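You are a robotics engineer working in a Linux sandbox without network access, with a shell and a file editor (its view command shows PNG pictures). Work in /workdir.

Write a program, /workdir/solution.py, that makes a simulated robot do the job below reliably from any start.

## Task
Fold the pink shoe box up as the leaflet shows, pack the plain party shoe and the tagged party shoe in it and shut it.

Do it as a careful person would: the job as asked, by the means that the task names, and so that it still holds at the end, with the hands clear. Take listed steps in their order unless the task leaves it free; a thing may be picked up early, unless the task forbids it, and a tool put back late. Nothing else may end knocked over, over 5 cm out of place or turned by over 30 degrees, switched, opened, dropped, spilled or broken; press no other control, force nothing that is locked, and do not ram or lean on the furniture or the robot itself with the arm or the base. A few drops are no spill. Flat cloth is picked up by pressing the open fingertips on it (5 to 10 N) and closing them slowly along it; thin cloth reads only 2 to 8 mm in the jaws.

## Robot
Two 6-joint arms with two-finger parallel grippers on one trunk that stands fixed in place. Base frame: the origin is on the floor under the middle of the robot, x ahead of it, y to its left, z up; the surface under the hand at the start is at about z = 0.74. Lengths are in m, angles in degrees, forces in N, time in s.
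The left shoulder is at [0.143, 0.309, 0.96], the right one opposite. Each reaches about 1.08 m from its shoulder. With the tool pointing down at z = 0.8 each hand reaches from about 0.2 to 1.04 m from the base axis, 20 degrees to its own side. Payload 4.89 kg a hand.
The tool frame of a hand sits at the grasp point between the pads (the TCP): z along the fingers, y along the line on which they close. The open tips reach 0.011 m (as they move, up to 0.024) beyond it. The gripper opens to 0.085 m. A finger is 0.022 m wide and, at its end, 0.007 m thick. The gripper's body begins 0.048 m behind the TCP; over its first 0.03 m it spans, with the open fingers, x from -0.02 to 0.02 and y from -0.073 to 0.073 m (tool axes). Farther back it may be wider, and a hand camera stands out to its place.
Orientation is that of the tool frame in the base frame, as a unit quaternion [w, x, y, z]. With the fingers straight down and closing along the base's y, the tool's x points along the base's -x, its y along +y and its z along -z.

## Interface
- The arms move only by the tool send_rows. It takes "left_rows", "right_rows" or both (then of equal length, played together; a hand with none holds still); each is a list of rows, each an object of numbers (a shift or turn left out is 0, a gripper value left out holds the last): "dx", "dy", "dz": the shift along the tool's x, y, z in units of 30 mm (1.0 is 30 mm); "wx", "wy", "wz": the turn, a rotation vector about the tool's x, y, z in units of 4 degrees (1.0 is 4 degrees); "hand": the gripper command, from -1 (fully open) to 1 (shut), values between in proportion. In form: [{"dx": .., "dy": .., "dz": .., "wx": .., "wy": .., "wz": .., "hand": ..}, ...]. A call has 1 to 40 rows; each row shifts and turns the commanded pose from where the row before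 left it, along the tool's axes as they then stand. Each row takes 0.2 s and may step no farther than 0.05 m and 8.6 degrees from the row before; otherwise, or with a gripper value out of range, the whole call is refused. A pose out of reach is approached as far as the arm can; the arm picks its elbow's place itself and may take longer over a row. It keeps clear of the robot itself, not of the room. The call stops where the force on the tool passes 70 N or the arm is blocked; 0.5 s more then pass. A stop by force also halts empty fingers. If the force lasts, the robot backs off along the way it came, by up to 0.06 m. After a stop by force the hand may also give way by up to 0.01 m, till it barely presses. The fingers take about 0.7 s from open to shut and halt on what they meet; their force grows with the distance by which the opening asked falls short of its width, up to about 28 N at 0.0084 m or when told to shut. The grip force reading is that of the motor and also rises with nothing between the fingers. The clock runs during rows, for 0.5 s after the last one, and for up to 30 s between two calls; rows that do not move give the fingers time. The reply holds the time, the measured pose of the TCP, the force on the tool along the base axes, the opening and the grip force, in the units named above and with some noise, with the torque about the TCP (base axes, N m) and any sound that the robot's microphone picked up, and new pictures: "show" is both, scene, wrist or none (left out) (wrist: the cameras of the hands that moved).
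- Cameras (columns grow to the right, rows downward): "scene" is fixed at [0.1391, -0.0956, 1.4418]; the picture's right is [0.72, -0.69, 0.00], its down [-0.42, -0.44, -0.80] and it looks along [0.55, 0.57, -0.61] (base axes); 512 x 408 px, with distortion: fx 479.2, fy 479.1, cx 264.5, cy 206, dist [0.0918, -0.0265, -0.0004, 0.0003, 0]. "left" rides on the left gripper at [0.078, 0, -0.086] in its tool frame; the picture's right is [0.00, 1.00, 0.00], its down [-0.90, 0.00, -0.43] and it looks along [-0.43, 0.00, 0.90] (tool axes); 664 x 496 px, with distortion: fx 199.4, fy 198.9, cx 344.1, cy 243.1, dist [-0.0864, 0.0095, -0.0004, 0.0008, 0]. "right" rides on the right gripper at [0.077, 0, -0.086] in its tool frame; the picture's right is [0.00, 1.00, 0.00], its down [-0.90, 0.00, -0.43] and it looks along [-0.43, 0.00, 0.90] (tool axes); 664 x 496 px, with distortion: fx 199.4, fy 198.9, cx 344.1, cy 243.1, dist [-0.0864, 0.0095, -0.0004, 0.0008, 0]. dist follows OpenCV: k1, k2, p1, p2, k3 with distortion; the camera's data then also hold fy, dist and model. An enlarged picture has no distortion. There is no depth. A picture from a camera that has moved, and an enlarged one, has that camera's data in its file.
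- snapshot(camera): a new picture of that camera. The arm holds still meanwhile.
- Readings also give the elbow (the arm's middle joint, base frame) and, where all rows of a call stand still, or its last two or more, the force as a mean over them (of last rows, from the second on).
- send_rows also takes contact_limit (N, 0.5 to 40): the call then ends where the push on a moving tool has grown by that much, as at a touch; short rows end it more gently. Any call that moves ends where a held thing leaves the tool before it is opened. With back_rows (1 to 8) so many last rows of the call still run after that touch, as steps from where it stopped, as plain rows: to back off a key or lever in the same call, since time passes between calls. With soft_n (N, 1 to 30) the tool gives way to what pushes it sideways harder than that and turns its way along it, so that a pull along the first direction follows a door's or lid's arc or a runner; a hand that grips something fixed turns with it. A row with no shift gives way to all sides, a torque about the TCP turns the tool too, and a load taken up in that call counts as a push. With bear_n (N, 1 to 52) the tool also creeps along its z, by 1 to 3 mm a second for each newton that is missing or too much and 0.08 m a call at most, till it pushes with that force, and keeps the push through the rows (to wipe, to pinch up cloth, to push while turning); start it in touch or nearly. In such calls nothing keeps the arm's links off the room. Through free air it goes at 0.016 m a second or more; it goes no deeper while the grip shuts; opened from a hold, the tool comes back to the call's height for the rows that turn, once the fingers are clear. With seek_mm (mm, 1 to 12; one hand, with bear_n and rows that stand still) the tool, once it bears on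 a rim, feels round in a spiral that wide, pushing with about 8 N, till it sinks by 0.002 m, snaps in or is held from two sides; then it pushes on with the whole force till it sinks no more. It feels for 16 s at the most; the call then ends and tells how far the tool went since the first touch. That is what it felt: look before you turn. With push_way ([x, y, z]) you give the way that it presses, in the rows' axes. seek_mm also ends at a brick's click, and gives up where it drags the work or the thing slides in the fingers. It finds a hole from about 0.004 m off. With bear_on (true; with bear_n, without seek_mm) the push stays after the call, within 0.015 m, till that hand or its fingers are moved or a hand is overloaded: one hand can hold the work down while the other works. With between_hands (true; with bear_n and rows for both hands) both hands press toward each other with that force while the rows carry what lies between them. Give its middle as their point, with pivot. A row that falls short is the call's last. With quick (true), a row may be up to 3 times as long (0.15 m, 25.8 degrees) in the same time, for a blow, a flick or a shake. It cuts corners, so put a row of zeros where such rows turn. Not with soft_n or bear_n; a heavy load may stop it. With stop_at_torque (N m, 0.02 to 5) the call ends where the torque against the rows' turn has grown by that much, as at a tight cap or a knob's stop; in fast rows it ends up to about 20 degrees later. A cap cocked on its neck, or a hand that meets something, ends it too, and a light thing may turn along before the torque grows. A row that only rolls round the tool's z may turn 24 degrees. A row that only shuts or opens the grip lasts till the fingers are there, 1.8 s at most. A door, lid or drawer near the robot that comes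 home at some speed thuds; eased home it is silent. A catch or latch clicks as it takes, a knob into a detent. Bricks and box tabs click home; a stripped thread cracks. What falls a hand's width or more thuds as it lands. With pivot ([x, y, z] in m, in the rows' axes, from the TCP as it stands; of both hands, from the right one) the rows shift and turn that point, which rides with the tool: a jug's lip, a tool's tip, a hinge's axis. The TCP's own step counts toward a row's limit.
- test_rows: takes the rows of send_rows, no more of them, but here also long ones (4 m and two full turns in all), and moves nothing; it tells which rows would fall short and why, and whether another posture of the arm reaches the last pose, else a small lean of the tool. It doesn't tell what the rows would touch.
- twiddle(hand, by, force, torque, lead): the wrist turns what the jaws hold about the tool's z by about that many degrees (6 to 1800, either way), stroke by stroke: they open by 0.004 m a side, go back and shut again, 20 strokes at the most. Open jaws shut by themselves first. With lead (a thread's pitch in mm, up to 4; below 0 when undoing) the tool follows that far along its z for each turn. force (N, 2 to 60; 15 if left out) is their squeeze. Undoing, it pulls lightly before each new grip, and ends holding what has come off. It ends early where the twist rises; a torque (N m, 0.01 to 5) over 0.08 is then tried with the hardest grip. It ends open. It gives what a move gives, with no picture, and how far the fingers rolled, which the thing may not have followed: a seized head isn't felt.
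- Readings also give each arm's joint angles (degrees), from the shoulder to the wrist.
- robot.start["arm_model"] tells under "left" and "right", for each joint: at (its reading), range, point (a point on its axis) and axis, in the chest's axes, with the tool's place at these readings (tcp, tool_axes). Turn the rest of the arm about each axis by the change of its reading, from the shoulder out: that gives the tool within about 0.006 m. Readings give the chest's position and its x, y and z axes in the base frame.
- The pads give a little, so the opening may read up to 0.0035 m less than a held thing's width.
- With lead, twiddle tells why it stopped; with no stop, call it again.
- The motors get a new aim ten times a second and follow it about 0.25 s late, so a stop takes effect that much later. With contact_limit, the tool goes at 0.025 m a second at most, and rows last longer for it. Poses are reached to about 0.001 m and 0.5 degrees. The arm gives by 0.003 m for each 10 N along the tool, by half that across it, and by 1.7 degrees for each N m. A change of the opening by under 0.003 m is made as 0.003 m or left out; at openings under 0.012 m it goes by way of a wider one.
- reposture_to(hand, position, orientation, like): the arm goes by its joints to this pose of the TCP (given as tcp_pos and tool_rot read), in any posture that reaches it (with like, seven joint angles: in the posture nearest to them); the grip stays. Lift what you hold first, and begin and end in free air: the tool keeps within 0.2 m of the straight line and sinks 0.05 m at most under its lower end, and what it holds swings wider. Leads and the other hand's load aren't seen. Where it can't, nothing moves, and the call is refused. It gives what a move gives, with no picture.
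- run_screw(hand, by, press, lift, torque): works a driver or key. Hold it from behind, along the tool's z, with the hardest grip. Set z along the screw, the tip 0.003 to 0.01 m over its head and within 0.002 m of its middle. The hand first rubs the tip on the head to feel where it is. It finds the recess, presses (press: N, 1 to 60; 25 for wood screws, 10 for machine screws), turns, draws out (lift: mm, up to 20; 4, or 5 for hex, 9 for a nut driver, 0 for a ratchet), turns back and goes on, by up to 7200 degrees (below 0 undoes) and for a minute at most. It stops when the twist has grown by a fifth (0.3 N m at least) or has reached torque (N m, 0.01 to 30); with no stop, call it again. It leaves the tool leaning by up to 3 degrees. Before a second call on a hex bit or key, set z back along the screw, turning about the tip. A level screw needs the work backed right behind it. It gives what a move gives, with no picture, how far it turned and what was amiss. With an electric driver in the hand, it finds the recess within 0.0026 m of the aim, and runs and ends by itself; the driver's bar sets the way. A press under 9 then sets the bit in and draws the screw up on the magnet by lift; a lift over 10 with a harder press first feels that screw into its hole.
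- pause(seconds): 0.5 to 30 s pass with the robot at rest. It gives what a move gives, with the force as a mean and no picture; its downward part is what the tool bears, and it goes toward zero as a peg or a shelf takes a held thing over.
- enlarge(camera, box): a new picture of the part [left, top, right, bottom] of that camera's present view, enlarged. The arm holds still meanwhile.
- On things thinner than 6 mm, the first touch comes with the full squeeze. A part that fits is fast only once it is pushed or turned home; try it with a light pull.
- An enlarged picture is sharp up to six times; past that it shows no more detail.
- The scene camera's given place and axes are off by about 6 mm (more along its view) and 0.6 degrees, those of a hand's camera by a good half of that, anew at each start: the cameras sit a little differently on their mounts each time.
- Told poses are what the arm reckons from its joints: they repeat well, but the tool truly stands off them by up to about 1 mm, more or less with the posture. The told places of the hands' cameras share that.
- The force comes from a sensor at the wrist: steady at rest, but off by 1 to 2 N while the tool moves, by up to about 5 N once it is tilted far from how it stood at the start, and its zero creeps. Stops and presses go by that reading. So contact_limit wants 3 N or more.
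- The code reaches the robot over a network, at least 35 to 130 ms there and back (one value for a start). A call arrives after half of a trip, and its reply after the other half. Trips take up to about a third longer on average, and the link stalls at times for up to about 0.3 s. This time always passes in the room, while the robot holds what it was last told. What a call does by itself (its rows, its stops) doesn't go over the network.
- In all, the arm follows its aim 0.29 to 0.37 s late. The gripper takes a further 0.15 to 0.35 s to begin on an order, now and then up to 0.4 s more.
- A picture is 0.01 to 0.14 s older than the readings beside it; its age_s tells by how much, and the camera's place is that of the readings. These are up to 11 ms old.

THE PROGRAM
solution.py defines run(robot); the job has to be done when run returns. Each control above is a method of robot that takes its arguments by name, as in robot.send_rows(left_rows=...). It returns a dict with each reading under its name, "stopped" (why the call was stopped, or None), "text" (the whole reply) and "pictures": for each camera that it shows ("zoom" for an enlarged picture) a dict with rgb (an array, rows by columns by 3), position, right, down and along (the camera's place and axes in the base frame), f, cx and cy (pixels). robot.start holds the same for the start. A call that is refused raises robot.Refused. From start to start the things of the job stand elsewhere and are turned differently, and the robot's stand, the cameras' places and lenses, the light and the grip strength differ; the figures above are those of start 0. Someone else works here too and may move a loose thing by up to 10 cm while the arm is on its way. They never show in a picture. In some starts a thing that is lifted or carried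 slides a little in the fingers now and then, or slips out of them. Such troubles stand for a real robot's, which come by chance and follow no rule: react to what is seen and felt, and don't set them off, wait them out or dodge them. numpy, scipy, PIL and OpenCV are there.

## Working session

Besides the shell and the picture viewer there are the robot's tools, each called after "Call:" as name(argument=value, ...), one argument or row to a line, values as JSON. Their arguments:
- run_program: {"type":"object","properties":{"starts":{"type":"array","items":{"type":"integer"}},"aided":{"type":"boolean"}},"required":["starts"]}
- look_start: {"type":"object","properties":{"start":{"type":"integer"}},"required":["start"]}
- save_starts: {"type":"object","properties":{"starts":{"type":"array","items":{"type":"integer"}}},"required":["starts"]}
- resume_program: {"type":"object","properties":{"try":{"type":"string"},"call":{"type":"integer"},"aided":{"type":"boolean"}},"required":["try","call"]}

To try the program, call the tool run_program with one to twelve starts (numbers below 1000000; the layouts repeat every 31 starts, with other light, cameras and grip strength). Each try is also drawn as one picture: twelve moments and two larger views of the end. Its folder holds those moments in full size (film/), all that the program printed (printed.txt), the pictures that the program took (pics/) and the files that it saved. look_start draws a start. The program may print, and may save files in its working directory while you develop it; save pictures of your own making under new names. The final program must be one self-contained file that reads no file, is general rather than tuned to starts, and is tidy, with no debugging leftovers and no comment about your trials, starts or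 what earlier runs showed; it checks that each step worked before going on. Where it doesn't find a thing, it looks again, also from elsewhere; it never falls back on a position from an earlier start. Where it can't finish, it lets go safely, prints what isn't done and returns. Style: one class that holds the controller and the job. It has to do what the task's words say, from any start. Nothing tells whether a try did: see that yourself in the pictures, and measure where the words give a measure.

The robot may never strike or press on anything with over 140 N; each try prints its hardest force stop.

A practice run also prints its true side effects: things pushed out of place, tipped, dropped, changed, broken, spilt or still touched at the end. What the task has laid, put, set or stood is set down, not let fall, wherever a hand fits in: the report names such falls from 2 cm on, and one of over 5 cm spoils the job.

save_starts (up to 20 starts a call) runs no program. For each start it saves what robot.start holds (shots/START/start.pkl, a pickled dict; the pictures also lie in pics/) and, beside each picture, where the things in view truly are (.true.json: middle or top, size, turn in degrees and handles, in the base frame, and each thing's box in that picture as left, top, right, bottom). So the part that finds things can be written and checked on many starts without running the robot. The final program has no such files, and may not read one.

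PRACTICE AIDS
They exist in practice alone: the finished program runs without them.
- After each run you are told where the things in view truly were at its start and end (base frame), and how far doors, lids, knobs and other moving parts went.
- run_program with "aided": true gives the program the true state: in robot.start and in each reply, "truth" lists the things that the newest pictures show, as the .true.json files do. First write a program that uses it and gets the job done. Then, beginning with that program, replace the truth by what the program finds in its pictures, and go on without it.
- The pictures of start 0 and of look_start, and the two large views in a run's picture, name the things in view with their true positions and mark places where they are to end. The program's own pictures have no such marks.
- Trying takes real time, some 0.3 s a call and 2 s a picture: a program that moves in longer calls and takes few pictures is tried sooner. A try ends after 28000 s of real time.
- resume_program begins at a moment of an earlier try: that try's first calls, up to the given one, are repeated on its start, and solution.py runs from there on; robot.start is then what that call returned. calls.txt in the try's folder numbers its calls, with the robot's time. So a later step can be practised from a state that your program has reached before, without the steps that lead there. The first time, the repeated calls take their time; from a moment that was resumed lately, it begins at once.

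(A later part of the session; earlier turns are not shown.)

```bash
cd /workdir/dev; cat vision.py; cat mk.py; cat dbg.py
```

```text
#TOP
def mirrored(half):
    return half + [(u, -v) for u, v in half[::-1]]


def dotted(outline, spacing):
    """Points along a polygon, its corners among them, and the way out of it at each."""
    corners = np.array([(u, v, 0.0) for u, v in outline])
    points, outs, winding = [], [], np.cross(corners, np.roll(corners, -1, 0)).sum(0)
    for a, b in zip(corners, np.roll(corners, -1, 0)):
        count = max(1, round(np.linalg.norm(b - a) / spacing))
        points += [*np.linspace(a, b, count, endpoint=False)]
        outs += [unit(np.cross(b - a, winding))] * count
    return np.array(points), np.array(outs)


def blank():
    """For each panel of the flat blank: its parent, a point of its crease, the way out from there, its outline."""
    panels = {
        'base': (None, (0, 0), U, mirrored([(-69, 108.3), (69, 108.3)])),
        'front': ('base', (-69, 0), -U, mirrored([(-123, 5), (-132, 11), (-132, 105), (-69, 105)])),
        'back': ('base', (69, 0), U, mirrored([(69, 105), (132, 105)])),
        'lid': ('back', (132, 0), U, mirrored([(132, 97), (266.7, 97)])),
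        'tuck': ('lid', (266.7, 0), U, mirrored([(266.7, 92), (304, 92), (317.5, 85.5), (323, 72)]))}
    ear = [(71, 105), (71, 165), (75, 169), (113.5, 169), (126.5, 145), (130, 105)]
    wing = [(134.5, 97), (139, 111), (149.5, 124.5), (166, 137.5), (190, 150), (240, 150), (259.5, 97)]
    inner = [(66.3, 178.2), (63.2, 238), (50, 238), (48, 240.8), (24, 240.8), (22, 238)]
    for side, h in HAND.items():
        for name, parent, crease, outline in (
                ('front ear', 'front', 105, [(-u, v) for u, v in ear]),
                ('back ear', 'back', 105, ear),
                ('wing', 'lid', 97, wing),
                ('outer', 'base', 108.3, [(-70.5, 108.3), (-70.5, 171.5), (70.5, 171.5), (70.5, 108.3)]),
                ('top', h + ' outer', 171.5, [(-67, 171.5), (-67, 178.2), (67, 178.2), (67, 171.5)]),
                ('inner', h + ' top', 178.2, inner + [(-u, v) for u, v in inner[::-1]])):
            panels[f'{h} {name}'] = parent, (0, side * crease), side * V, [(u, side * v) for u, v in outline]
    return panels


def shoe():
    """Points of a shoe that stands on the origin with its toe along x: on its stuffing, on its upper and round it."""
    edge, outs = dotted(mirrored([(-82, 11), (-67, 21), (-13, 21), (10, 26), (42, 29), (70, 21), (85, 9)]), 9)
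    height = np.interp(edge[:, :1], (-83, -50, 20, 83), (36, 31, 28, 10)) * Z
    toe = [(x, y, 45 - 0.42 * x) for x in (48, 57, 66, 75) for y in (-12, -4, 4, 12)]
    return {'stuffing': np.array([(x, y, 33) for x in (-70, -61, -52, -43, -34, -27, 15, 22) for y in (-10, -3, 3, 10)]),
            'upper': np.vstack([toe, [(31, y, 30) for y in (-12, -7, 7, 12)], (edge - 3 * outs + 0.7 * height)[::2]]),
            'ring': np.vstack([edge + 4 * outs, edge + 3 * outs + height])}


def sample(image, at):
    at = np.float32(at)
    return cv2.remap(image, at[..., 0], at[..., 1], cv2.INTER_LINEAR)


def climb(score, state, steps, rounds=3):
    """The nearest best of a score, sought along each key with ever shorter steps."""
    best = score(state)
    for scale in 0.5 ** np.arange(rounds):
        for _ in range(15):
            before = best
            for key, step in steps.items():
                for way in (step, -step):
                    trial = {**state, key: state[key] + way * scale}
                    value = score(trial)
                    if value > best:
                        best, state = value, trial
                        break
            if best == before:
                break
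    return state


PANELS, SHOE = blank(), shoe()
EDGES = {name: dotted(panel[3], 5) for name, panel in PANELS.items()}
STARTS = np.cumsum([len(points) for points, _ in EDGES.values()])[:-1]
EARS = np.concatenate([['ear' in name] * len(points) for name, (points, _) in EDGES.items()])


#CLASS
class Vision(Core):
    # Seeing

    def view(self, h, picture):
        """A hand camera's picture with the maps that tell card, table, shoe and gripper apart.

        The grey gripper at the foot of each picture gives the camera's colour cast.
        """
        view = {key: np.array(value) for key, value in picture.items() if key != 'model'}
        sharp = np.float32(picture['rgb'])
        soft = cv2.GaussianBlur(sharp, (0, 0), 1) + 6
        red, green, blue = np.log(soft).transpose(2, 0, 1)
        light, tint, warmth = soft.mean(2), red + blue - 2 * green, red - blue
        self.greys[h].append(np.median(warmth[-50:, 300:390]))
        warmth -= np.median(self.greys[h])
        pink, glare = (tint > 0.19) & (light > 55), soft.max(2) > 257
        table = (tint < 0.12) & (warmth > 0.22) & (light > 35)
        clear, spread = np.pad(np.ones_like(light)[3:-3, 3:-3], 3), 1.6 * self.width(h)
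        slot = 10 + 130 * (spread > 50)
        finger = vec((20 + spread, 10), (60 + spread, 55), (260 + spread, 170), (250 + spread, 270), (0, 270), (0, slot),
                     (0.3 * spread, slot), (0.4 * spread, 10))
        for side in HAND:
            cv2.fillPoly(clear, [np.int32(finger * (side, 1) + (view['cx'], view['cy']))], 0)
        ground = cv2.GaussianBlur(np.float32(np.dstack([pink | table | glare, (pink | table) & ~glare])), (0, 0), 1)
        evidence = np.select([pink, table, glare | (light < 55)], [1, -1, 0], -0.3)
        cut = cv2.morphologyEx(red - green, cv2.MORPH_BLACKHAT, np.ones((7, 7))) - 2.5 / light
        cut = np.clip(cut, 0, 0.08) * (light > 0.8 * cv2.blur(light, (9, 9))) * clear
        return dict(view, hand=h, tint=tint, light=light, magenta=sharp @ np.float32([1, -2, 1]), clear=clear, cut=cut,
                    fair=clear * ~glare, evidence=np.float32(evidence * clear), maps=np.dstack([np.log(light), ground]))

    def snap(self, h):
        return self.view(h, self.robot.snapshot(camera=h)['pictures'][h])

    def see(self, state, view, points):
        """Where points of the base frame lie in a picture, whose camera sits on its mount as the state has it."""
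        mount = vec(*(state.get((view['hand'], i), 0) for i in range(6)))
        axes = np.column_stack([view['right'], view['down'], view['along']])
        local = ((points - 1000 * view['position']) @ axes - mount[:3]) @ cv2.Rodrigues(np.radians(mount[3:]))[0]
        x, y = np.moveaxis(np.clip(local[..., :2] / np.maximum(local[..., 2:], 1), -4, 4), -1, 0)
        k1, k2, p1, p2, k3 = view['dist']
        r2 = x * x + y * y
        g = 1 + r2 * (k1 + r2 * (k2 + r2 * k3))
        x, y = x * g + 2 * p1 * x * y + p2 * (r2 + 2 * x * x), y * g + p1 * (r2 + 2 * y * y) + 2 * p2 * x * y
        return np.stack([view['f'] * x + view['cx'], view['fy'] * y + view['cy']], -1)

    def shape(self, state):
        """The points along the edges of all panels, with the panel's normal and the way out at each."""
        frames = {None: (turn(Z, state['angle']), vec(state['x'], state['y'], TABLE + 1.3))}
        parts = []
        for name, (parent, crease, out, _) in PANELS.items():
            axes, origin = frames[parent]
            folded = axes @ turn(vec(out[1], -out[0], 0), state[name])
            frames[name] = axes, origin = folded, origin + (axes - folded)[:, :2] @ crease
            points, outs = EDGES[name]
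            parts.append([points @ axes.T + origin, np.tile(axes[:, 2], (len(points), 1)), outs @ axes.T])
        return np.concatenate(parts, 1)

    def faces(self, state, view, points, normals):
        """The pixels of the points, taken on that face of the card which looks toward the camera."""
        side = np.sign(((1000 * view['position'] - points) * normals).sum(1, keepdims=True))
        return self.see(state, view, points + 1.3 * side * normals)

    def silhouette(self, view, pixels):
        mask = np.zeros(view['light'].shape, np.uint8)
        for outline in np.split(np.int32(np.round(8 * pixels)), STARTS):
            cv2.fillPoly(mask, [outline], 1, shift=3)
        return mask

    def overlap(self, state, views):
        """How well the box covers what is pink in the pictures, and its ears' edges the grey strips of cut card."""
        points, normals, _ = self.shape(state)
        total = 0
        for view in views:
            pixels = self.faces(state, view, points, normals)
            mask = self.silhouette(view, pixels)
            total += cv2.mean(view['evidence'], mask)[0] * cv2.countNonZero(mask) + 300 * sample(view['cut'], pixels[None, EARS]).sum()
        return total

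    def excess(self, state, view):
        """How many pink pixels lie close beyond the box's outline."""
        points, normals, _ = self.shape(state)
        beyond = cv2.distanceTransform(1 - self.silhouette(view, self.faces(state, view, points, normals)), cv2.DIST_L2, 3)
        return ((beyond > 2.5) & (beyond < 12) & (view['evidence'] > 0)).sum()

    def match(self, state, view, reach):
        """The outline points where the card is seen to end, the pixels and normals there, and how many should be seen."""
        points, normals, outs = self.shape(state)
        pixels, ahead, beyond = (self.faces(state, view, points + step, normals) for step in (0, np.cross(normals, outs), outs))
        across = (ahead - pixels)[:, ::-1] * (1, -1)
        across *= np.sign(((beyond - pixels) * across).sum(1, keepdims=True)) / (np.linalg.norm(across, axis=1, keepdims=True) + 1e-9)
        near = pixels[:, None] + vec(-2.5, 2.5, 4)[:, None] * across[:, None]
        due = (sample(self.silhouette(view, pixels), near) == (1, 0, 0)).all(1) & (sample(view['fair'], near)[:, 0] > 0.9)
        due &= sample(view['maps'], near)[:, 0, 2] > 0.5
        offsets = np.arange(-reach - 3, reach + 3.1, 0.5)
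        magenta, tint, light = (sample(view[key], pixels[:, None] + offsets[:, None] * across[:, None])
                                for key in ('magenta', 'tint', 'light'))
        fall = (magenta[:, 4:-8] + magenta[:, 5:-7] - magenta[:, 7:-5] - magenta[:, 8:-4]) / (light[:, :-12] + 1)
        fall *= (tint[:, :-12] > 0.14) & (tint[:, 12:] < 0.55 * tint[:, :-12]) & (light[:, :-12] > 45) & (light[:, 12:] > 0)
        offsets = offsets[6:-6]
        peak = offsets[np.argmax(fall * (1 - 0.4 * np.abs(offsets) / reach), 1)]
        weights = np.maximum(fall - 0.5 * fall.max(1, keepdims=True), 0) * (np.abs(offsets - peak[:, None]) < 2)
        found = np.flatnonzero(due & (fall.max(1) > 0.15) & (weights.sum(1) > 0) & (np.abs(peak) < reach))
        offset = weights[found] @ offsets / weights[found].sum(1)
        return found, pixels[found] + offset[:, None] * across[found], across[found], due.sum()

    def refine(self, state, views, spread):
        """Fit the outline to the edges seen; spread tells how far each free key may be off.

        Returns the state, and for each picture how many outline points lie on an edge and how many should.
        """
        spread = {**spread, **{(view['hand'], 'blur'): 0.5 for view in views}}
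        sigma, first = vec(*spread.values()), vec(*(state.get(key, 0) for key in spread))
        x = first.copy()
        for reach in (9, 6, 4, 3, 3):
            matches = [self.match(state, view, reach) for view in views]

            def misfit(x):
                trial = {**state, **dict(zip(spread, x))}
                points, normals, _ = self.shape(trial)
                return [((self.faces(trial, view, points[found], normals[found]) - pixels) * across).sum(1)
                        + trial[view['hand'], 'blur'] for view, (found, pixels, across, _) in zip(views, matches)]
            errors = np.concatenate(misfit(x))
            slopes = np.column_stack([(np.concatenate(misfit(x + step)) - errors) * 20 for step in 0.05 * np.eye(len(x))])
            change = np.zeros(len(x))
            for _ in range(5):
                weighted = slopes.T / (2 + 2 * ((errors + slopes @ change) / (0.25 * reach)) ** 2)
                change = -np.linalg.solve(weighted @ slopes + np.diag(sigma ** -2), weighted @ errors + (x - first) / sigma ** 2)
            x += change
            state = {**state, **dict(zip(spread, x))}
        return state, np.array([((np.abs(errors) < 1.2).sum(), due) for errors, (*_, due) in zip(misfit(x), matches)])

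    def locate(self, views, scans=(), wide=False):
        """The box's state that fits the pictures, with the named panels tried at all angles, or None."""
        def score(state):
            return self.overlap(state, views) - 0.5 * sum(abs(state[name] - self.state[name]) for name in PANELS)
        steps = dict(x=16, y=16, angle=6)
        offsets = [(u, v, a) for u in (-70, 0, 70) for v in (-70, 0, 70) for a in (-25, 0, 25)] if wide else [(0, 0, 0)]
        state = max((climb(score, {**self.state, **{key: self.state[key] + d for key, d in zip(PLACE, offset)}}, steps, 2)
                     for offset in offsets), key=score)
        for _ in range(2):
            for name in scans:
                angles = range(-60, 133, 4) if 'ear' in name else range(0, 121 if name in ('front', 'back') else 91, 3)
                state = max([state] + [{**state, name: angle} for angle in angles], key=score)
            state = climb(score, state, {**steps, **dict.fromkeys(sorted(self.loose), 8)})
        state, counts = self.refine(state, views, {**dict.fromkeys(PLACE, 10), **dict.fromkeys(sorted(self.loose), 5)})
        seen, due = counts.sum(0)
        self.note(views, scans, state, counts)
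        return state if seen > max(130, 0.45 * due) else None

    def look(self, *scans):
        """Find the box anew with the hands that are free; where that fails, look from other places."""
        free = [h for h in HANDS if h not in self.busy]
        for nudge in (vec(-40, 0, 40), vec(80, 0, 0), vec(-40, 0, -40), None):
            views = [self.snap(h) for h in free]
            state = self.locate(views, scans) or self.locate(views, scans, wide=True)
            if state:
                self.state = state
                return views
            if nudge is None:
                raise RuntimeError('the box cannot be made out')
            for h in free:
                self.shift(h, nudge, wait=2)

    def shoe_pixels(self, view, places, points):
        """Where points of a shoe lie in a picture, for each place (x, y, z of its sole's middle, heading, pitch)."""
        axes = Rotation.from_euler('ZY', places[:, 3:], degrees=True).inv().as_matrix()
        return self.see(self.state, view, points @ axes + places[:, None, :3])

    def shoe_score(self, views, places, quorum, stride=1):
        """How well a shoe fits the pictures at each place: light stuffing, a dark upper, card or table round it.

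        A place that is in view in fewer pictures than the quorum scores less.
        """
        total = count = 0
        for view in views:
            clear = view['clear'].copy()
            if self.packed is not None:
                pixels = self.shoe_pixels(view, self.in_base([self.packed]), SHOE['ring'])
                cv2.fillConvexPoly(clear, cv2.convexHull(np.int32(pixels)), 0)
            means, weight = [], 1
            for points in SHOE.values():
                at = self.shoe_pixels(view, places, points[::stride])
                seen = sample(clear, at)[..., None] + 1e-4
                means.append((sample(view['maps'], at) * seen).sum(1).T / seen.sum((1, 2)))
                weight = np.minimum(weight, np.clip(2.5 * seen.mean((1, 2)) - 1, 0, 1))
            stuffing, upper, ring = means
            fit = np.clip(stuffing[0] - upper[0], -1, 1.1) + 1.4 * ring[1] - 1.2 * upper[1] - stuffing[2]
            total, count = total + weight * fit, count + weight
        return total / np.maximum(count, quorum)

    def find_shoe(self, views, places, least, level=True):
        """The place at which a shoe fits best, searched from the places given, or None."""
        both = (-1, 0, 1)
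        quorum, off_level = (0.7, [0]) if level else (0.75 * len(views), both)
        scores = np.concatenate([self.shoe_score(views, part, quorum, 3) for part in np.array_split(places, len(places) // 5000 + 1)])
        steps = np.array([*product(both, both, off_level, both, off_level)]) * (1, 1, 1, 0.8, 0.8)
        places = places[np.argsort(scores)[-12:]]
        for size in (8, 8, 4, 4, 4, 2, 2, 1, 1):
            trials = places[:, None] + size * steps
            scores = self.shoe_score(views, trials.reshape(-1, 5), quorum).reshape(len(places), -1)
            places = trials[range(len(places)), scores.argmax(1)]
        best = scores.max(1).argmax()
        self.note_shoe(views, scores.max(), places[best])
        return places[best] if scores.max() > least else None

    def in_base(self, places):
        places = np.array(places, float)
        return np.column_stack([places[:, :3] @ self.axes.T + self.origin, places[:, 3:] + (self.state['angle'], 0)])

    def in_box(self, place):
        return vec(*(place[:3] - self.origin) @ self.axes, wrap(place[3] - self.state['angle']), place[4])

    def survey(self, views):
        """Find the edges of the table, as distances from the blank along the table's own axes."""
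        way = np.arange(-700, 700, 5.0)
        grid = np.dstack([*np.meshgrid(way, way), np.zeros((len(way),) * 2)])
        votes = sum(sample(view['fair'] * (view['maps'][..., 2] - 0.5), self.see(self.state, view, grid + self.origin))
                    for view in views)

        def score(edges):
            u, v, _ = np.moveaxis(grid @ turn(Z, edges['angle']), -1, 0)
            depth = np.minimum(np.minimum(u - edges['front'], edges['back'] - u), np.minimum(v - edges['right'], edges['left'] - v))
            return (np.clip(depth / 5 + 0.5, 0, 1) * votes).sum()
        edges = dict(angle=self.state['angle'], front=-120, back=300, left=300, right=-300)
        for _ in range(2):
            edges = climb(score, edges, {**dict.fromkeys(edges, 32), 'angle': 6}, 4)
        self.table = dict(edges, origin=self.origin, axes=turn(Z, edges['angle']))

    def spot_shoe(self, side, views, least):
        """Seek a shoe all over the table on a side of the box, and keep its place in mind; returns it, or None."""
        table = self.table
        spots = np.array([*product(np.arange(table['front'], 380, 16), np.arange(table['right'], table['left'], 16), [0])])
        spots = spots @ table['axes'].T + table['origin']
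        u, v, _ = ((spots - self.origin) @ self.axes).T
        places = [(*spot, heading, 0) for spot in spots[side * v > np.where(u > 160, 40, 120)] for heading in range(0, 360, 20)]
        place = self.find_shoe(views, np.array(places), least)
        if place is not None:
            self.shoes[side] = place
        return place

    def find_blank(self, views):
        """The blank's rough place, tried from all over the reach of the arms."""
        def score(state):
            return self.overlap(state, views)
        trials = sorted(({**self.state, 'x': x, 'y': y, 'angle': a} for x in range(400, 900, 80)
                         for y in range(-480, 561, 80) for a in range(-90, 91, 30)), key=score)
        return max((climb(score, trial, dict(x=32, y=32, angle=12), 4) for trial in trials[-6:]), key=score)

    def calibrate(self):
        """Find the blank, and from it how the hand cameras truly sit on their mounts; then the table and the shoes."""
        mounts = {(h, i): sigma for h in HANDS for i, sigma in enumerate((2, 2, 5, 0.3, 0.3, 0.3))}
        views = [self.view(h, self.now['pictures'][h]) for h in HANDS]
        for _ in range(3):
            self.state = self.find_blank(views)
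            self.park(1, -1)
            views = [self.snap(h) for h in HANDS]
            self.state = self.find_blank(views)
            for side, h in HAND.items():
                for azimuth in (100, 180, 260):
                    axes = tool(camera=azimuth - self.state['angle'])
                    self.move({h: self.viewpoint(side, vec(50, 60 * side, 180) - 60 * axes[:, 0], axes)}, wait=2, strict=False)
                    views.append(self.snap(h))
                self.park(side)
            state, counts = self.refine(self.state, views, {**dict.fromkeys(PLACE, 20), **mounts})
            self.note(views, (), state, counts)
            if (counts[:, 0] > 0.6 * counts[:, 1]).all():
                self.state = state
                self.survey(views)
                for side in HAND:
                    self.spot_shoe(side, views, 0.9)
                return
            views = [self.snap(h) for h in HANDS]
        raise RuntimeError('the flat blank cannot be made out')
"""mk.py [RUN MARK] <<body : builds a dev solution.py"""
import sys,pickle,re
def parts():
    top=cls=''
    for f in ('core','vision','steps'):
        a,b=open(f'/workdir/dev/{f}.py').read().split('#CLASS\n'); top+=a.replace('#TOP\n',''); cls+=b+'\n\n'
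    return top,cls
def source(): return ''.join(parts())
if __name__=='__main__':
    import numpy as np
    s=source()+open('/workdir/dev/dbg.py').read()+'class J(Debug, Steps): pass\ndef run(robot):\n    d = J(Spy(robot))\n'
    if len(sys.argv)>2:
        s+=f"    d.__dict__.update(pickle.loads({open(f'/workdir/runs/{sys.argv[1]}/m_{sys.argv[2]}.pkl','rb').read()!r}))\n"
    body=sys.stdin.read() or "for step in 'calibrate walls right_side left_side shoes_in shut'.split():\n    getattr(d, step)(); d.mark(step)\nprint('DONE')\n"
    s+='    try:\n'+''.join('        '+l+'\n' for l in body.splitlines())+'    except RuntimeError as e:\n        print("FAILED", e); d.mark("failed")\n'
    open('/workdir/solution.py','w').write(s); compile(s,'s','exec')
#END
import pickle
np.set_printoptions(precision=1, suppress=True, linewidth=220)
SHORT = {'front wall': 'front', 'back wall': 'back', 'lid': 'lid', 'tuck flap': 'tuck'}
for _h in HANDS:
    SHORT.update({f'{_h} {a}': f'{_h} {b}' for a, b in (('front ear',) * 2, ('back ear',) * 2, ('lid wing', 'wing'), ('outer wall', 'outer'), ('wall top', 'top'), ('inner wall', 'inner'))})
def abbr(n): return ''.join(w[0] for w in n.split()).upper()
import builtins
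LOG = open('log.txt', 'w')
def print(*a):
    builtins.print(*a, file=LOG, flush=True)
    t = ' '.join(map(str, a))
    if any(k in t for k in ('FAILED', 'HALTED', 'STOP', 'RETRY', 'DONE')): builtins.print(t[:200])
class Spy:
    def __init__(s, robot): s.r = robot; s.start = robot.start; s.n = 0; s.Refused = robot.Refused; s.truth = {}; s.take(robot.start)
    def take(s, rep):
        t = rep.get('truth') or []
        for x in (t['things'] if isinstance(t, dict) else t): s.truth[x['name']] = dict(x, n=s.n)
    def __getattr__(s, k):
        f = getattr(s.r, k)
        def g(**kw):
            out = f(**kw); s.n += 1; s.take(out); return out
        return g
class Debug:
    verbose = False; angs = False
    def fresh(s): return {k: t for k, t in s.robot.truth.items() if t['n'] >= s.robot.n - 1}
    def true_state(s):
        out = {}
        for k, t in s.fresh().items():
            if k == 'pink shoe box': out.update(x=1000 * t['centre'][0], y=1000 * t['centre'][1], angle=t['yaw'] + 90)
            elif k[14:] in SHORT and 'now' in t: out[SHORT[k[14:]]] = t['now']
        return out
    def view(s, h, picture):
        v = super().view(h, picture); v['raw'] = picture; v['width'] = s.width(h); return v
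    def keep(s, views, **kw):
        raw = [(v['hand'], v.get('width', 85), dict(v['raw'], rgb=cv2.imencode('.png', v['raw']['rgb'])[1])) for v in views]
        pickle.dump(dict(views=raw, prior=s.state, loose=s.loose, busy=s.busy, table=s.table, shoes=s.shoes, packed=s.packed, greys=s.greys, truth=s.true_state(), things=s.fresh(), **kw), open(f"{'s' if 'place' in kw else 'b'}_{s.robot.n:03d}.pkl", 'wb'))
    def note(s, views, scans, state, counts):
        t = s.true_state(); out = f'[{s.robot.n}] look {counts[:, 0].sum()}/{counts[:, 1].sum()} min{(counts[:, 0] / (counts[:, 1] + 1)).min():.2f}'
        out += f" d{s.axes.T[:2, :2] @ vec(state['x'] - s.state['x'], state['y'] - s.state['y'])}"
        if 'x' in t: out += f" ERR{s.axes.T[:2, :2] @ vec(state['x'] - t['x'], state['y'] - t['y'])} {state['angle'] - t['angle']:.1f}"
        out += ''.join(f" {abbr(k)}={state[k]:.0f}" + (f'({t[k]:.0f})' if k in t else '') for k in sorted(s.loose | set(scans)) if k in scans or abs(state[k] - t.get(k, state[k])) > 8)
        print(' '.join(out.split())); s.keep(views, scans=scans, state=state)
    def note_shoe(s, views, score, place):
        out = f'[{s.robot.n}] shoe {score:.2f} {s.in_box(place)}'
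        for k, t in s.fresh().items():
            e = turn(Z, t['yaw']).T @ (place[:3] + turn(Z, place[3]) @ turn(V, place[4]) @ (20 * Z) - 1000 * vec(*t['centre'])) if 'party shoe' in k else None
            if e is not None and np.abs(e).max() < 50: out += f" ERR{k[:5]}{e} {wrap(place[3] - t['yaw']):.0f} t{t['tilt']}"
        print(' '.join(out.split())); s.keep(views, place=place)
    def move(s, paths, *a, tag='', **kw):
        n = s.clicks
        if 'right' in s.table:
            for h, ps in paths.items():
                side = 1 if h == 'left' else -1; worst = (999,)
                for p, R, _ in ps if isinstance(ps, list) else [ps]:
                    W = p - 242 * R[:, 2]; x, y, _ = W - vec(60, 420 * side, 0)
                    o = turn(Z, np.degrees(np.arctan2(y, x) + side * np.arcsin(134 / np.hypot(x, y)))) @ V
                    w = (W + 100 * unit(np.cross(o, R[:, 2])) + 127 * side * o - s.table['origin']) @ s.table['axes']
                    beyond = s.table['right'] - w[1]
                    c = s.table['left'] - w[1] if side > 0 else min(max(60 - beyond, w[2] - 64, s.table['front'] + 270 - w[0]), max(240 - beyond, w[2] - 156, s.table['front'] + 270 - w[0]))
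                    worst = min(worst, (round(c), tuple(w.round().tolist())))
                if worst[0] < (70 if side > 0 else 90): print(f'[{s.robot.n}] NEAR {h}', *worst)
        try: super().move(paths, *a, **kw)
        except Halted:
            s.say('HALTED'); raise
        if s.clicks > n: tag += ' CLICK'
        if tag or ((s.now['stopped'] or 'short by' in s.now['text']) and 'contact_limit' not in kw) or s.verbose: s.say(tag, paths)
    def say(s, tag, hs=HANDS):
        out = f"[{s.robot.n}] {tag}"
        for h in hs:
            if s.tip(h)[2] > 260: continue
            e = s.axes.T @ (s.measured(h)[0] - s.aim[h][0])
            out += f" |{h[0]} {s.tip(h).round()} F{s.force(h).round()} w{s.width(h):.1f}" + (f" err{e.round()}" if np.abs(e).max() > 2.5 else '')
        if s.now['stopped']: out += ' STOP ' + str(s.now['stopped'])[8:230]
        for l in s.now['text'].split('\n'):
            if 'sound' in l or 'heard' in l or 'short' in l or 'reach' in l: out += ' ## ' + l[:150]
        print(' '.join(out.replace('. ', ' ').replace('.]', ']').split()))
    def ang(s, tag=''):
        if not s.angs: return
        s.robot.snapshot(camera='scene'); t = s.true_state(); out = ''
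        if 'x' in t: out = f"box{s.axes.T[:2, :2] @ vec(t['x'] - s.state['x'], t['y'] - s.state['y'])} {t['angle'] - s.state['angle']:.0f}"
        print('   T', tag, out, ' '.join(f'{abbr(k)}={v:.0f}' for k, v in sorted(t.items()) if k not in PLACE and abs(v - s.state[k]) > 2.5))
    def achieve(s, step, done, failure):
        def check():
            ok = done()
            if not ok: print(f'[{s.robot.n}] RETRY', failure)
            return ok
        super().achieve(step, check, failure)
    def shoe_truth(s, tag=''):
        print('   S', tag, *[f"{k[:5]}{((1000 * vec(*x['centre']) - s.origin) @ s.axes).round()} h{wrap(x['yaw'] - s.state['angle']):.0f} t{x['tilt']} z{x['foot_top_z']}" for k, x in s.fresh().items() if 'party' in k])
    def heights(s):
        if not s.angs: return
        s.robot.snapshot(camera='scene'); t = s.fresh()
        print('   H', *[f"{abbr(k[14:]) or 'base'}{((1000 * vec(*x['centre']) - s.origin) @ s.axes).round()}{x.get('now', '')}" for k, x in t.items() if k[14:] in ('', 'tuck flap', 'lid', 'right lid wing', 'front wall', 'back wall', 'left inner wall') and 'pink' in k], f'w{s.width("left"):.1f}')
    def mark(s, tag):
        print(f'=== {tag} [{s.robot.n}] t={s.now["clock"]:.0f}')
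        pickle.dump(dict(state=s.state, loose=s.loose, busy=s.busy, table=s.table, shoes=s.shoes, packed=s.packed, greys=s.greys), open(f'm_{tag}.pkl', 'wb'))
```

```bash
cd /workdir; python3 dev/mk.py </dev/null; wc -l solution.py
```

```text
1314 solution.py
```

Call:
run_program(
  starts=[34,38,43,44],
  aided=true,
)

```text
start 34: the program ran to its end; ended at 732 s after 314 calls; force stops 0; side effects: none; picture: runs/081_start34/film.png
truly, at the start (base frame, m): pink shoe box middle [0.614, 0.001, 0.741], turned -161.0 degrees; plain party shoe middle [0.885, 0.152, 0.76], turned -36.0 degrees; pink shoe box inside top [0.616, -0.003, 0.743], turned -161.0 degrees; tagged party shoe middle [0.628, -0.35, 0.76], turned -16.0 degrees; pink shoe box right lid wing middle [0.565, -0.229, 0.741], turned to 0.0 degrees (shut 90.0, open 0.0); pink shoe box lid middle [0.679, -0.188, 0.741], turned to -0.0 degrees (shut 90.0, open 0.0); pink shoe box right back ear middle [0.518, -0.137, 0.741], turned to 0.0 degrees (shut 90.0, open 0.0); pink shoe box tuck flap middle [0.709, -0.278, 0.741], turned to -0.0 degrees (shut 90.0, open 0.0); pink shoe box front wall middle [0.582, 0.096, 0.741], turned to 0.0 degrees (shut 90.0, open 0.0); pink shoe box back wall middle [0.647, -0.094, 0.741], turned to -0.0 degrees (shut 90.0, open 0.0); pink shoe box left front ear middle [0.711, 0.139, 0.741], turned to -0.0 degrees (shut 90.0, open 0.0); pink shoe box right front ear middle [0.454, 0.051, 0.741], turned to -0.0 degrees (shut 90.0, open 0.0); pink shoe box right outer wall middle [0.482, -0.044, 0.741], turned to 0.0 degrees (shut 90.0, open 0.0); steel shank middle [0.486, -0.524, 0.779], turned 135.0 degrees; pink shoe box right wall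 top middle [0.449, -0.055, 0.741], turned to 0.0 degrees (shut 90.0, open 0.0); pink shoe box left lid wing middle [0.794, -0.151, 0.741], turned to 0.0 degrees (shut 90.0, open 0.0)
truly, at the end (base frame, m): pink shoe box right wall top middle [0.573, -0.131, 0.805], turned to 88.3 degrees (shut 90.0, open 0.0); pink shoe box left wall top middle [0.657, 0.061, 0.805], turned to 85.2 degrees (shut 90.0, open 0.0); pink shoe box right lid wing middle [0.575, -0.124, 0.779], turned to 87.9 degrees (shut 90.0, open 0.0); pink shoe box left lid wing middle [0.654, 0.055, 0.779], turned to 87.9 degrees (shut 90.0, open 0.0); pink shoe box right outer wall middle [0.572, -0.134, 0.773], turned to 89.6 degrees (shut 90.0, open 0.0); pink shoe box right inner wall middle [0.574, -0.128, 0.774], turned to 92.1 degrees (shut 90.0, open 0.0); pink shoe box left outer wall middle [0.659, 0.064, 0.773], turned to 89.6 degrees (shut 90.0, open 0.0); pink shoe box left inner wall middle [0.656, 0.058, 0.774], turned to 95.2 degrees (shut 90.0, open 0.0); pink shoe box lid middle [0.615, -0.035, 0.803], turned to 90.3 degrees (shut 90.0, open 0.0); pink shoe box tuck flap middle [0.554, -0.008, 0.773], turned to 89.3 degrees (shut 90.0, open 0.0); pink shoe box front wall middle [0.552, -0.007, 0.773], turned to 89.1 degrees (shut 90.0, open 0.0); pink shoe box back wall middle [0.678, -0.062, 0.773], turned to 91.2 degrees (shut 90.0, open 0.0); steel shank middle [0.486, -0.524, 0.779], turned 135.0 degrees
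truly, parts that move: pink shoe box right lid wing turns from 90 (shut) to 0 (open) degrees: 0 at the start, -0.5 to 94.6 on the way, 87.9 at the end; pink shoe box lid turns from 90 (shut) to 0 (open) degrees: -0 at the start, -5.1 to 90.3 on the way, 90.3 at the end; pink shoe box right back ear turns from 90 (shut) to 0 (open) degrees: 0 at the start, -62.6 to 155.3 on the way, 89.6 at the end; pink shoe box tuck flap turns from 90 (shut) to 0 (open) degrees: -0 at the start, -0 to 120.8 on the way, 89.3 at the end; pink shoe box front wall turns from 90 (shut) to 0 (open) degrees: 0 at the start, 0 to 155.3 on the way, 89.1 at the end; pink shoe box back wall turns from 90 (shut) to 0 (open) degrees: -0 at the start, -0.3 to 157.3 on the way, 91.2 at the end; pink shoe box left front ear turns from 90 (shut) to 0 (open) degrees: -0 at the start, -60 to 160.1 on the way, 89.6 at the end; pink shoe box right front ear turns from 90 (shut) to 0 (open) degrees: -0 at the start, -60 to 158.5 on the way, 89.6 at the end
DONE

start 38: the program ran to its end; ended at 724 s after 301 calls; force stops 0; side effects: none; picture: runs/081_start38/film.png
truly, at the start (base frame, m): pink shoe box middle [0.69, -0.004, 0.741], turned -144.0 degrees; plain party shoe middle [0.996, 0.019, 0.76], turned -55.0 degrees; pink shoe box inside top [0.692, -0.007, 0.743], turned -144.0 degrees; tagged party shoe middle [0.686, -0.337, 0.76], turned -78.0 degrees; steel shank middle [0.557, -0.524, 0.779], turned 135.0 degrees; pink shoe box left front ear middle [0.741, 0.157, 0.741], turned to -0.0 degrees (shut 90.0, open 0.0); pink shoe box right lid wing middle [0.712, -0.237, 0.741], turned to 0.0 degrees (shut 90.0, open 0.0); pink shoe box front wall middle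 [0.631, 0.077, 0.741], turned to 0.0 degrees (shut 90.0, open 0.0); leather sole middle [0.473, -0.552, 0.782], turned 135.0 degrees; sole rest middle [0.491, -0.534, 0.77], turned 135.0 degrees; pink shoe box right back ear middle [0.639, -0.164, 0.741], turned to 0.0 degrees (shut 90.0, open 0.0); pink shoe box left outer wall middle [0.803, 0.079, 0.741], turned to 0.0 degrees (shut 90.0, open 0.0); pink shoe box left wall top middle [0.831, 0.1, 0.741], turned to 0.0 degrees (shut 90.0, open 0.0); pink shoe box left inner wall middle [0.859, 0.12, 0.741], turned to 0.0 degrees (shut 90.0, open 0.0); pink shoe box tuck flap middle [0.865, -0.241, 0.741], turned to -0.0 degrees (shut 90.0, open 0.0); pink shoe box right front ear middle [0.522, -0.004, 0.741], turned to -0.0 degrees (shut 90.0, open 0.0)
truly, at the end (base frame, m): pink shoe box right wall top middle [0.598, -0.121, 0.805], turned to 81.7 degrees (shut 90.0, open 0.0); pink shoe box left wall top middle [0.68, 0.073, 0.805], turned to 86.2 degrees (shut 90.0, open 0.0); pink shoe box right lid wing middle [0.6, -0.113, 0.779], turned to 88.7 degrees (shut 90.0, open 0.0); pink shoe box left lid wing middle [0.676, 0.067, 0.779], turned to 87.9 degrees (shut 90.0, open 0.0); pink shoe box right outer wall middle [0.596, -0.124, 0.773], turned to 89.6 degrees (shut 90.0, open 0.0); pink shoe box right inner wall middle [0.599, -0.117, 0.774], turned to 98.0 degrees (shut 90.0, open 0.0); pink shoe box left outer wall middle [0.681, 0.076, 0.773], turned to 89.6 degrees (shut 90.0, open 0.0); pink shoe box left inner wall middle [0.679, 0.07, 0.774], turned to 94.1 degrees (shut 90.0, open 0.0); pink shoe box lid middle [0.639, -0.024, 0.803], turned to 90.4 degrees (shut 90.0, open 0.0); pink shoe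 box tuck flap middle [0.578, 0.002, 0.773], turned to 89.2 degrees (shut 90.0, open 0.0); pink shoe box front wall middle [0.575, 0.003, 0.773], turned to 89.2 degrees (shut 90.0, open 0.0); pink shoe box back wall middle [0.702, -0.05, 0.773], turned to 91.2 degrees (shut 90.0, open 0.0); steel shank middle [0.557, -0.524, 0.779], turned 135.0 degrees
truly, parts that move: pink shoe box left front ear turns from 90 (shut) to 0 (open) degrees: -0 at the start, -51.2 to 158.5 on the way, 89.6 at the end; pink shoe box right lid wing turns from 90 (shut) to 0 (open) degrees: 0 at the start, -0.3 to 94.7 on the way, 88.7 at the end; pink shoe box front wall turns from 90 (shut) to 0 (open) degrees: 0 at the start, 0 to 152.7 on the way, 89.2 at the end; pink shoe box right back ear turns from 90 (shut) to 0 (open) degrees: 0 at the start, -68.3 to 153.1 on the way, 89.6 at the end; pink shoe box left outer wall turns from 90 (shut) to 0 (open) degrees: 0 at the start, 0 to 90.6 on the way, 89.6 at the end; pink shoe box left wall top turns from 90 (shut) to 0 (open) degrees: 0 at the start, -0.7 to 91.1 on the way, 86.2 at the end; pink shoe box left inner wall turns from 90 (shut) to 0 (open) degrees: 0 at the start, 0 to 132.5 on the way, 94.1 at the end; pink shoe box tuck flap turns from 90 (shut) to 0 (open) degrees: -0 at the start, -1.4 to 119.2 on the way, 89.2 at the end
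[213] down |l [-5 9 21] F[ 1 -1 4] w39.8 STOP in row 10 (left hand): the force on the tool changed by as much as was asked; the commanded pose now lies on the row's line, as far along as the tool got
DONE

start 43: the program ran to its end; ended at 748 s after 311 calls; force stops 0; side effects: none; picture: runs/081_start43/film.png
truly, at the start (base frame, m): pink shoe box middle [0.664, 0.011, 0.741], turned -156.0 degrees; plain party shoe middle [1.017, -0.013, 0.76], turned -18.0 degrees; pink shoe box inside top [0.666, 0.007, 0.743], turned -156.0 degrees; tagged party shoe middle [0.543, -0.284, 0.76], turned -48.0 degrees; pink shoe box front wall middle [0.624, 0.103, 0.741], turned to 0.0 degrees (shut 90.0, open 0.0); pink shoe box right lid wing middle [0.635, -0.222, 0.741], turned to 0.0 degrees (shut 90.0, open 0.0); pink shoe box left front ear middle [0.748, 0.157, 0.741], turned to -0.0 degrees (shut 90.0, open 0.0); pink shoe box right front ear middle [0.5, 0.047, 0.741], turned to -0.0 degrees (shut 90.0, open 0.0); pink shoe box tuck flap middle [0.783, -0.259, 0.741], turned to -0.0 degrees (shut 90.0, open 0.0); pink shoe box lid middle [0.745, -0.172, 0.741], turned to -0.0 degrees (shut 90.0, open 0.0); pink shoe box right back ear middle [0.58, -0.135, 0.741], turned to 0.0 degrees (shut 90.0, open 0.0); pink shoe box left outer wall middle [0.792, 0.068, 0.741], turned to 0.0 degrees (shut 90.0, open 0.0); pink shoe box right outer wall middle [0.536, -0.046, 0.741], turned to 0.0 degrees (shut 90.0, open 0.0); pink shoe box back wall middle [0.705, -0.081, 0.741], turned to -0.0 degrees (shut 90.0, open 0.0); steel shank middle [0.557, -0.524, 0.779], turned 135.0 degrees; pink shoe box left wall top middle [0.824, 0.082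, 0.741], turned to 0.0 degrees (shut 90.0, open 0.0)
truly, at the end (base frame, m): pink shoe box right wall top middle [0.598, -0.118, 0.805], turned to 88.5 degrees (shut 90.0, open 0.0); pink shoe box left wall top middle [0.675, 0.078, 0.805], turned to 88.0 degrees (shut 90.0, open 0.0); pink shoe box right lid wing middle [0.599, -0.11, 0.779], turned to 88.0 degrees (shut 90.0, open 0.0); pink shoe box left lid wing middle [0.671, 0.072, 0.779], turned to 87.9 degrees (shut 90.0, open 0.0); pink shoe box right outer wall middle [0.596, -0.121, 0.773], turned to 89.6 degrees (shut 90.0, open 0.0); pink shoe box right inner wall middle [0.599, -0.114, 0.774], turned to 91.9 degrees (shut 90.0, open 0.0); pink shoe box left outer wall middle [0.676, 0.081, 0.773], turned to 89.6 degrees (shut 90.0, open 0.0); pink shoe box left inner wall middle [0.674, 0.075, 0.774], turned to 92.4 degrees (shut 90.0, open 0.0); pink shoe box lid middle [0.637, -0.02, 0.803], turned to 90.2 degrees (shut 90.0, open 0.0); pink shoe box tuck flap middle [0.574, 0.005, 0.773], turned to 89.5 degrees (shut 90.0, open 0.0); pink shoe box front wall middle [0.572, 0.006, 0.773], turned to 89.1 degrees (shut 90.0, open 0.0); pink shoe box back wall middle [0.7, -0.045, 0.773], turned to 91.2 degrees (shut 90.0, open 0.0); steel shank middle [0.557, -0.524, 0.779], turned 135.0 degrees
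truly, parts that move: pink shoe box front wall turns from 90 (shut) to 0 (open) degrees: 0 at the start, 0 to 152.8 on the way, 89.1 at the end; pink shoe box right lid wing turns from 90 (shut) to 0 (open) degrees: 0 at the start, 0 to 93.9 on the way, 88 at the end; pink shoe box left front ear turns from 90 (shut) to 0 (open) degrees: -0 at the start, -51.4 to 160.4 on the way, 89.6 at the end; pink shoe box right front ear turns from 90 (shut) to 0 (open) degrees: -0 at the start, -51.4 to 157.2 on the way, 89.6 at the end; pink shoe box tuck flap turns from 90 (shut) to 0 (open) degrees: -0 at the start, -1.4 to 117.6 on the way, 89.5 at the end; pink shoe box lid turns from 90 (shut) to 0 (open) degrees: -0 at the start, -3.9 to 90.2 on the way, 90.2 at the end; pink shoe box right back ear turns from 90 (shut) to 0 (open) degrees: 0 at the start, -61.3 to 154 on the way, 89.6 at the end; pink shoe box left outer wall turns from 90 (shut) to 0 (open) degrees: 0 at the start, 0 to 90.6 on the way, 89.6 at the end
DONE

start 44: the program ran to its end; ended at 765 s after 339 calls; force stops 1, the hardest at 70 N; side effects: none; picture: runs/081_start44/film.png
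truly, at the start (base frame, m): pink shoe box middle [0.664, -0.038, 0.741], turned -149.0 degrees; plain party shoe middle [0.977, -0.06, 0.76], turned -42.0 degrees; pink shoe box inside top [0.666, -0.042, 0.743], turned -149.0 degrees; tagged party shoe middle [0.592, -0.371, 0.76], turned -30.0 degrees; pink shoe box front wall middle [0.613, 0.048, 0.741], turned to 0.0 degrees (shut 90.0, open 0.0); pink shoe box right lid wing middle [0.664, -0.273, 0.741], turned to 0.0 degrees (shut 90.0, open 0.0); pink shoe box right front ear middle [0.496, -0.023, 0.741], turned to -0.0 degrees (shut 90.0, open 0.0); pink shoe box right back ear middle [0.598, -0.193, 0.741], turned to 0.0 degrees (shut 90.0, open 0.0); pink shoe box left front ear middle [0.73, 0.117, 0.741], turned to -0.0 degrees (shut 90.0, open 0.0); pink shoe box lid middle [0.766, -0.209, 0.741], turned to -0.0 degrees (shut 90.0, open 0.0); pink shoe box tuck flap middle [0.815, -0.291, 0.741], turned to -0.0 degrees (shut 90.0, open 0.0); pink shoe box right outer wall middle [0.544, -0.11, 0.741], turned to 0.0 degrees (shut 90.0, open 0.0); pink shoe box back wall middle [0.716, -0.125, 0.741], turned to -0.0 degrees (shut 90.0, open 0.0); steel shank middle [0.522, -0.56, 0.779], turned 135.0 degrees; pink shoe box right wall top middle [0.514, -0.128, 0.741], turned to 0.0 degrees (shut 90.0, open 0.0); pink shoe box left outer wall middle [0.784, 0.034, 0.741], turned to 0.0 degrees (shut 90.0, open 0.0)
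truly, at the end (base frame, m): pink shoe box middle [0.616, -0.037, 0.741], turned -114.0 degrees; pink shoe box right wall top middle [0.573, -0.133, 0.805], turned to 88.9 degrees (shut 90.0, open 0.0); pink shoe box left wall top middle [0.658, 0.059, 0.805], turned to 86.6 degrees (shut 90.0, open 0.0); pink shoe box right lid wing middle [0.575, -0.126, 0.779], turned to 88.2 degrees (shut 90.0, open 0.0); pink shoe box left lid wing middle [0.654, 0.053, 0.779], turned to 87.9 degrees (shut 90.0, open 0.0); pink shoe box right outer wall middle [0.572, -0.136, 0.773], turned to 89.6 degrees (shut 90.0, open 0.0); pink shoe box right inner wall middle [0.575, -0.13, 0.774], turned to 91.3 degrees (shut 90.0, open 0.0); pink shoe box left outer wall middle [0.66, 0.062, 0.773], turned to 89.6 degrees (shut 90.0, open 0.0); pink shoe box left inner wall middle [0.657, 0.056, 0.774], turned to 93.8 degrees (shut 90.0, open 0.0); pink shoe box lid middle [0.616, -0.037, 0.803], turned to 90.3 degrees (shut 90.0, open 0.0); pink shoe box tuck flap middle [0.555, -0.01, 0.773], turned to 89.4 degrees (shut 90.0, open 0.0); pink shoe box front wall middle [0.552, -0.009, 0.773], turned to 89.1 degrees (shut 90.0, open 0.0); pink shoe box back wall middle [0.678, -0.065, 0.773], turned to 91.2 degrees (shut 90.0, open 0.0)
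truly, parts that move: pink shoe box front wall turns from 90 (shut) to 0 (open) degrees: 0 at the start, 0 to 153 on the way, 89.1 at the end; pink shoe box right lid wing turns from 90 (shut) to 0 (open) degrees: 0 at the start, -0.2 to 95.1 on the way, 88.2 at the end; pink shoe box right front ear turns from 90 (shut) to 0 (open) degrees: -0 at the start, -52.2 to 158.4 on the way, 89.6 at the end; pink shoe box right back ear turns from 90 (shut) to 0 (open) degrees: 0 at the start, -61.6 to 154.1 on the way, 89.6 at the end; pink shoe box left front ear turns from 90 (shut) to 0 (open) degrees: -0 at the start, -52.2 to 162.2 on the way, 89.6 at the end; pink shoe box lid turns from 90 (shut) to 0 (open) degrees: -0 at the start, -4.1 to 90.3 on the way, 90.3 at the end; pink shoe box tuck flap turns from 90 (shut) to 0 (open) degrees: -0 at the start, -1 to 119.1 on the way, 89.4 at the end; pink shoe box right outer wall turns from 90 (shut) to 0 (open) degrees: 0 at the start, 0 to 90.9 on the way, 89.6 at the end
[124] HALTED |l [-2 42 5] F[-2 1 5] w0.0 err[3 3 0] |r [ -3 -246 10] F[ 0 -0 1] w0.0 STOP in row 11 (left hand): the force on the tool passed its limit at 70 N (the readings are from after the stop); 
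[135] RETRY the right wall is not locked
DONE
```

```bash
cd /workdir/runs/081_start44; grep -n "" log.txt | sed -n 20,70p | cut -c1-220; sed -n 118,130p calls.txt | cut -c1-260
```

```text
20:[87] look 756/783 min0.96 d[-0. 0.1] ERR[-1.3 -1. ] 0.1
21:[87] shoe 0.87 [367.8 122.1 0. 95.3 0. ]
22:[87] shoe 0.77 [ 124. -409.5 0. -158.3 0. ]
23:arrange (640, 0, -46) [627.4   7.2 -44.9] -7.6 -> [645.4   7.2 -45.6] -0.1
24:[90] look 461/517 min0.83 d[ 0.3 -0. ] ERR[-0.9 -1.1] 0.1
25:[98] look 784/810 min0.96 d[-2.1 -0.7] ERR[-1.2 -1. ] 0.1
26:arrange (640, 0, -46) [643.4   8.2 -45.9] -0.1 -> [646.4   5.2 -45.2] -0.1
27:[101] look 506/543 min0.87 d[0.4 0.9] ERR[-0.9 -0.2] 0.0
28:[105] look 299/316 min0.94 d[0.5 0. ] ERR[-0.7 -1. ] 0.0
29:[108] ear |l [-3 40 5] F[-10 -6 39] w0.0 |r [ 42 -66 24] F[-1 -2 1] w0.0
30:[111] look 341/349 min0.97 d[0.9 0.5] ERR[-0.5 -1.2] -0.1 RBE=94(92)
31:[114] ear |l [-4 40 5] F[-7 -5 38] w0.0 |r [-41 -66 24] F[-1 -1 0] w0.0
32:[117] look 361/382 min0.94 d[0.2 0.7] ERR[-0.3 -0.5] -0.3 RFE=99(94)
33:[124] HALTED |l [-2 42 5] F[-2 1 5] w0.0 err[3 3 0] |r [ -3 -246 10] F[ 0 -0 1] w0.0 STOP in row 11 (left hand): the force on the tool passed its limit at 70 N (the readings are from after the stop); the commanded pos
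34:[133] look 658/802 min0.80 d[0.8 3.3] ERR[-0.9 -0.1] -0.3 RFE=102(94) RO=18(1)
35:[135] look 702/733 min0.95 d[ 0.2 -0.3] ERR[-0.7 -0.4] -0.2 RI=2(1) RO=0(1) RT=1(1)
36:[135] RETRY the right wall is not locked
37:[138] look 560/607 min0.89 d[0.2 0.7] ERR[-0.5 0.3] -0.3
38:[142] look 366/384 min0.95 d[ 0.4 -0.1] ERR[-0.2 -0.5] -0.3
39:lifted 14.5 [ 1.1 -2.   1.4] centre -1.5 low -0.6
40:[161] pressed 0 |r [ 37 -104 17] F[ 2 -8 39] w9.5
41:[163] pressed 2 |r [ 35 -103 13] F[ 1 -7 48] w9.5 ## heard: click, click
42:[168] look 739/774 min0.93 d[-7.2 0.2] ERR[-1. -0.8] -0.1 RFE=180(90) RI=99(88) RO=89(90)
43:=== right_side [168] t=391
44:[170] look 686/746 min0.90 d[ 0.1 -0.2] ERR[-0.9 -1.1] -0.2
45:[170] shoe 0.75 [ -31.5 427.9 0. -173. 0. ]
46:[170] shoe 0.94 [ 111.9 -460.8 0. -104.2 0. ]
47:arrange (590, -20, -22) [643.6  13.9 -46.2] -339.7 -> [598.6 -31.1 -22.2] -0.2
48:[173] look 434/508 min0.80 d[-0.2 -0. ] ERR[-1.1 -1.1] -0.2
49:[181] look 721/794 min0.91 d[-1. 0.7] ERR[-1. -0.4] -0.1
50:arrange (590, -20, -22) [597.9 -30.  -22.1] -0.1 -> [597.9 -30.  -22.1] -0.1
51:[184] look 466/532 min0.86 d[ 0.1 -0.6] ERR[-0.9 -1. ] 0.2
52:[188] look 309/337 min0.91 d[-0.4 0.8] ERR[-1.4 0.3] -0.0
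53:[191] ear |l [41 66 24] F[-1 0 1] w0.0 |r [ -3 -40 5] F[-6 -5 39] w0.0
54:[194] look 325/344 min0.94 d[0.3 0.5] ERR[-1.9 0.5] 0.1 LBE=96(93)
55:[197] ear |l [-41 66 24] F[-0 1 -1] w0.0 |r [ -3 -40 5] F[-4 -4 39] w0.0
56:[200] look 308/328 min0.94 d[0.5 0.2] ERR[-1.1 -0.2] 0.2 LFE=102(97)
57:lifted 16.4 [0.5 1.1 0.8] centre 0.3 low -0.7
58:[221] pressed 2 |l [ 38 105 15] F[-3 2 40] w9.5 ## heard: click, click
59:[226] look 572/637 min0.89 d[-4.6 0.8] ERR[-0.9 -0.7] 0.0 LI=98(90) LO=88(90)
60:=== left_side [226] t=534
61:[228] look 541/642 min0.83 d[0.1 0.2] ERR[-0.8 -0.5] -0.0
62:[228] shoe 0.83 [387.3 124.4 0. -82. 0. ] ERRplain[15.2 18.7 0. ] -62 t0
63:[228] shoe 1.26 [ 124.3 -322.1 0. -6.8 0. ] ERRtagge[-2.1 -1.6 0. ] 1 t0
64:arrange (620, 0, -42) [595.1 -26.2 -22. ] -14.2 -> [625.1  -2.2 -34. ] -2.2
65:[231] look 384/507 min0.73 d[2.1 0.6] ERR[1.4 0.1] 0.0
66:[239] look 631/705 min0.89 d[-0.5 -0.4] ERR[-0.3 -0.4] 0.1
67:arrange (620, 0, -42) [624.5  -2.2 -33.9] -2.2 -> [624.5  -2.2 -33.9] -2.2
68:[241] shoe 1.71 [324.2 148.1 0. -7.7 0. ] ERRplain[-0.4 -0.8 0. ] 0 t0
69:stance 35 0
70:[243] shoe 1.77 [325.1 148.6 0. -9.3 0. ] ERRplain[ 0.3 -0.1 0. ] -1 t0
118 290.9 s send_rows
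119 293.1 s send_rows
120 294.9 s send_rows
121 295.8 s send_rows
122 298.0 s send_rows
123 299.4 s send_rows
124 302.1 s send_rows
125 303.5 s send_rows
126 304.9 s send_rows
127 306.8 s send_rows
128 309.0 s send_rows
129 310.6 s send_rows
130 312.5 s send_rows
```

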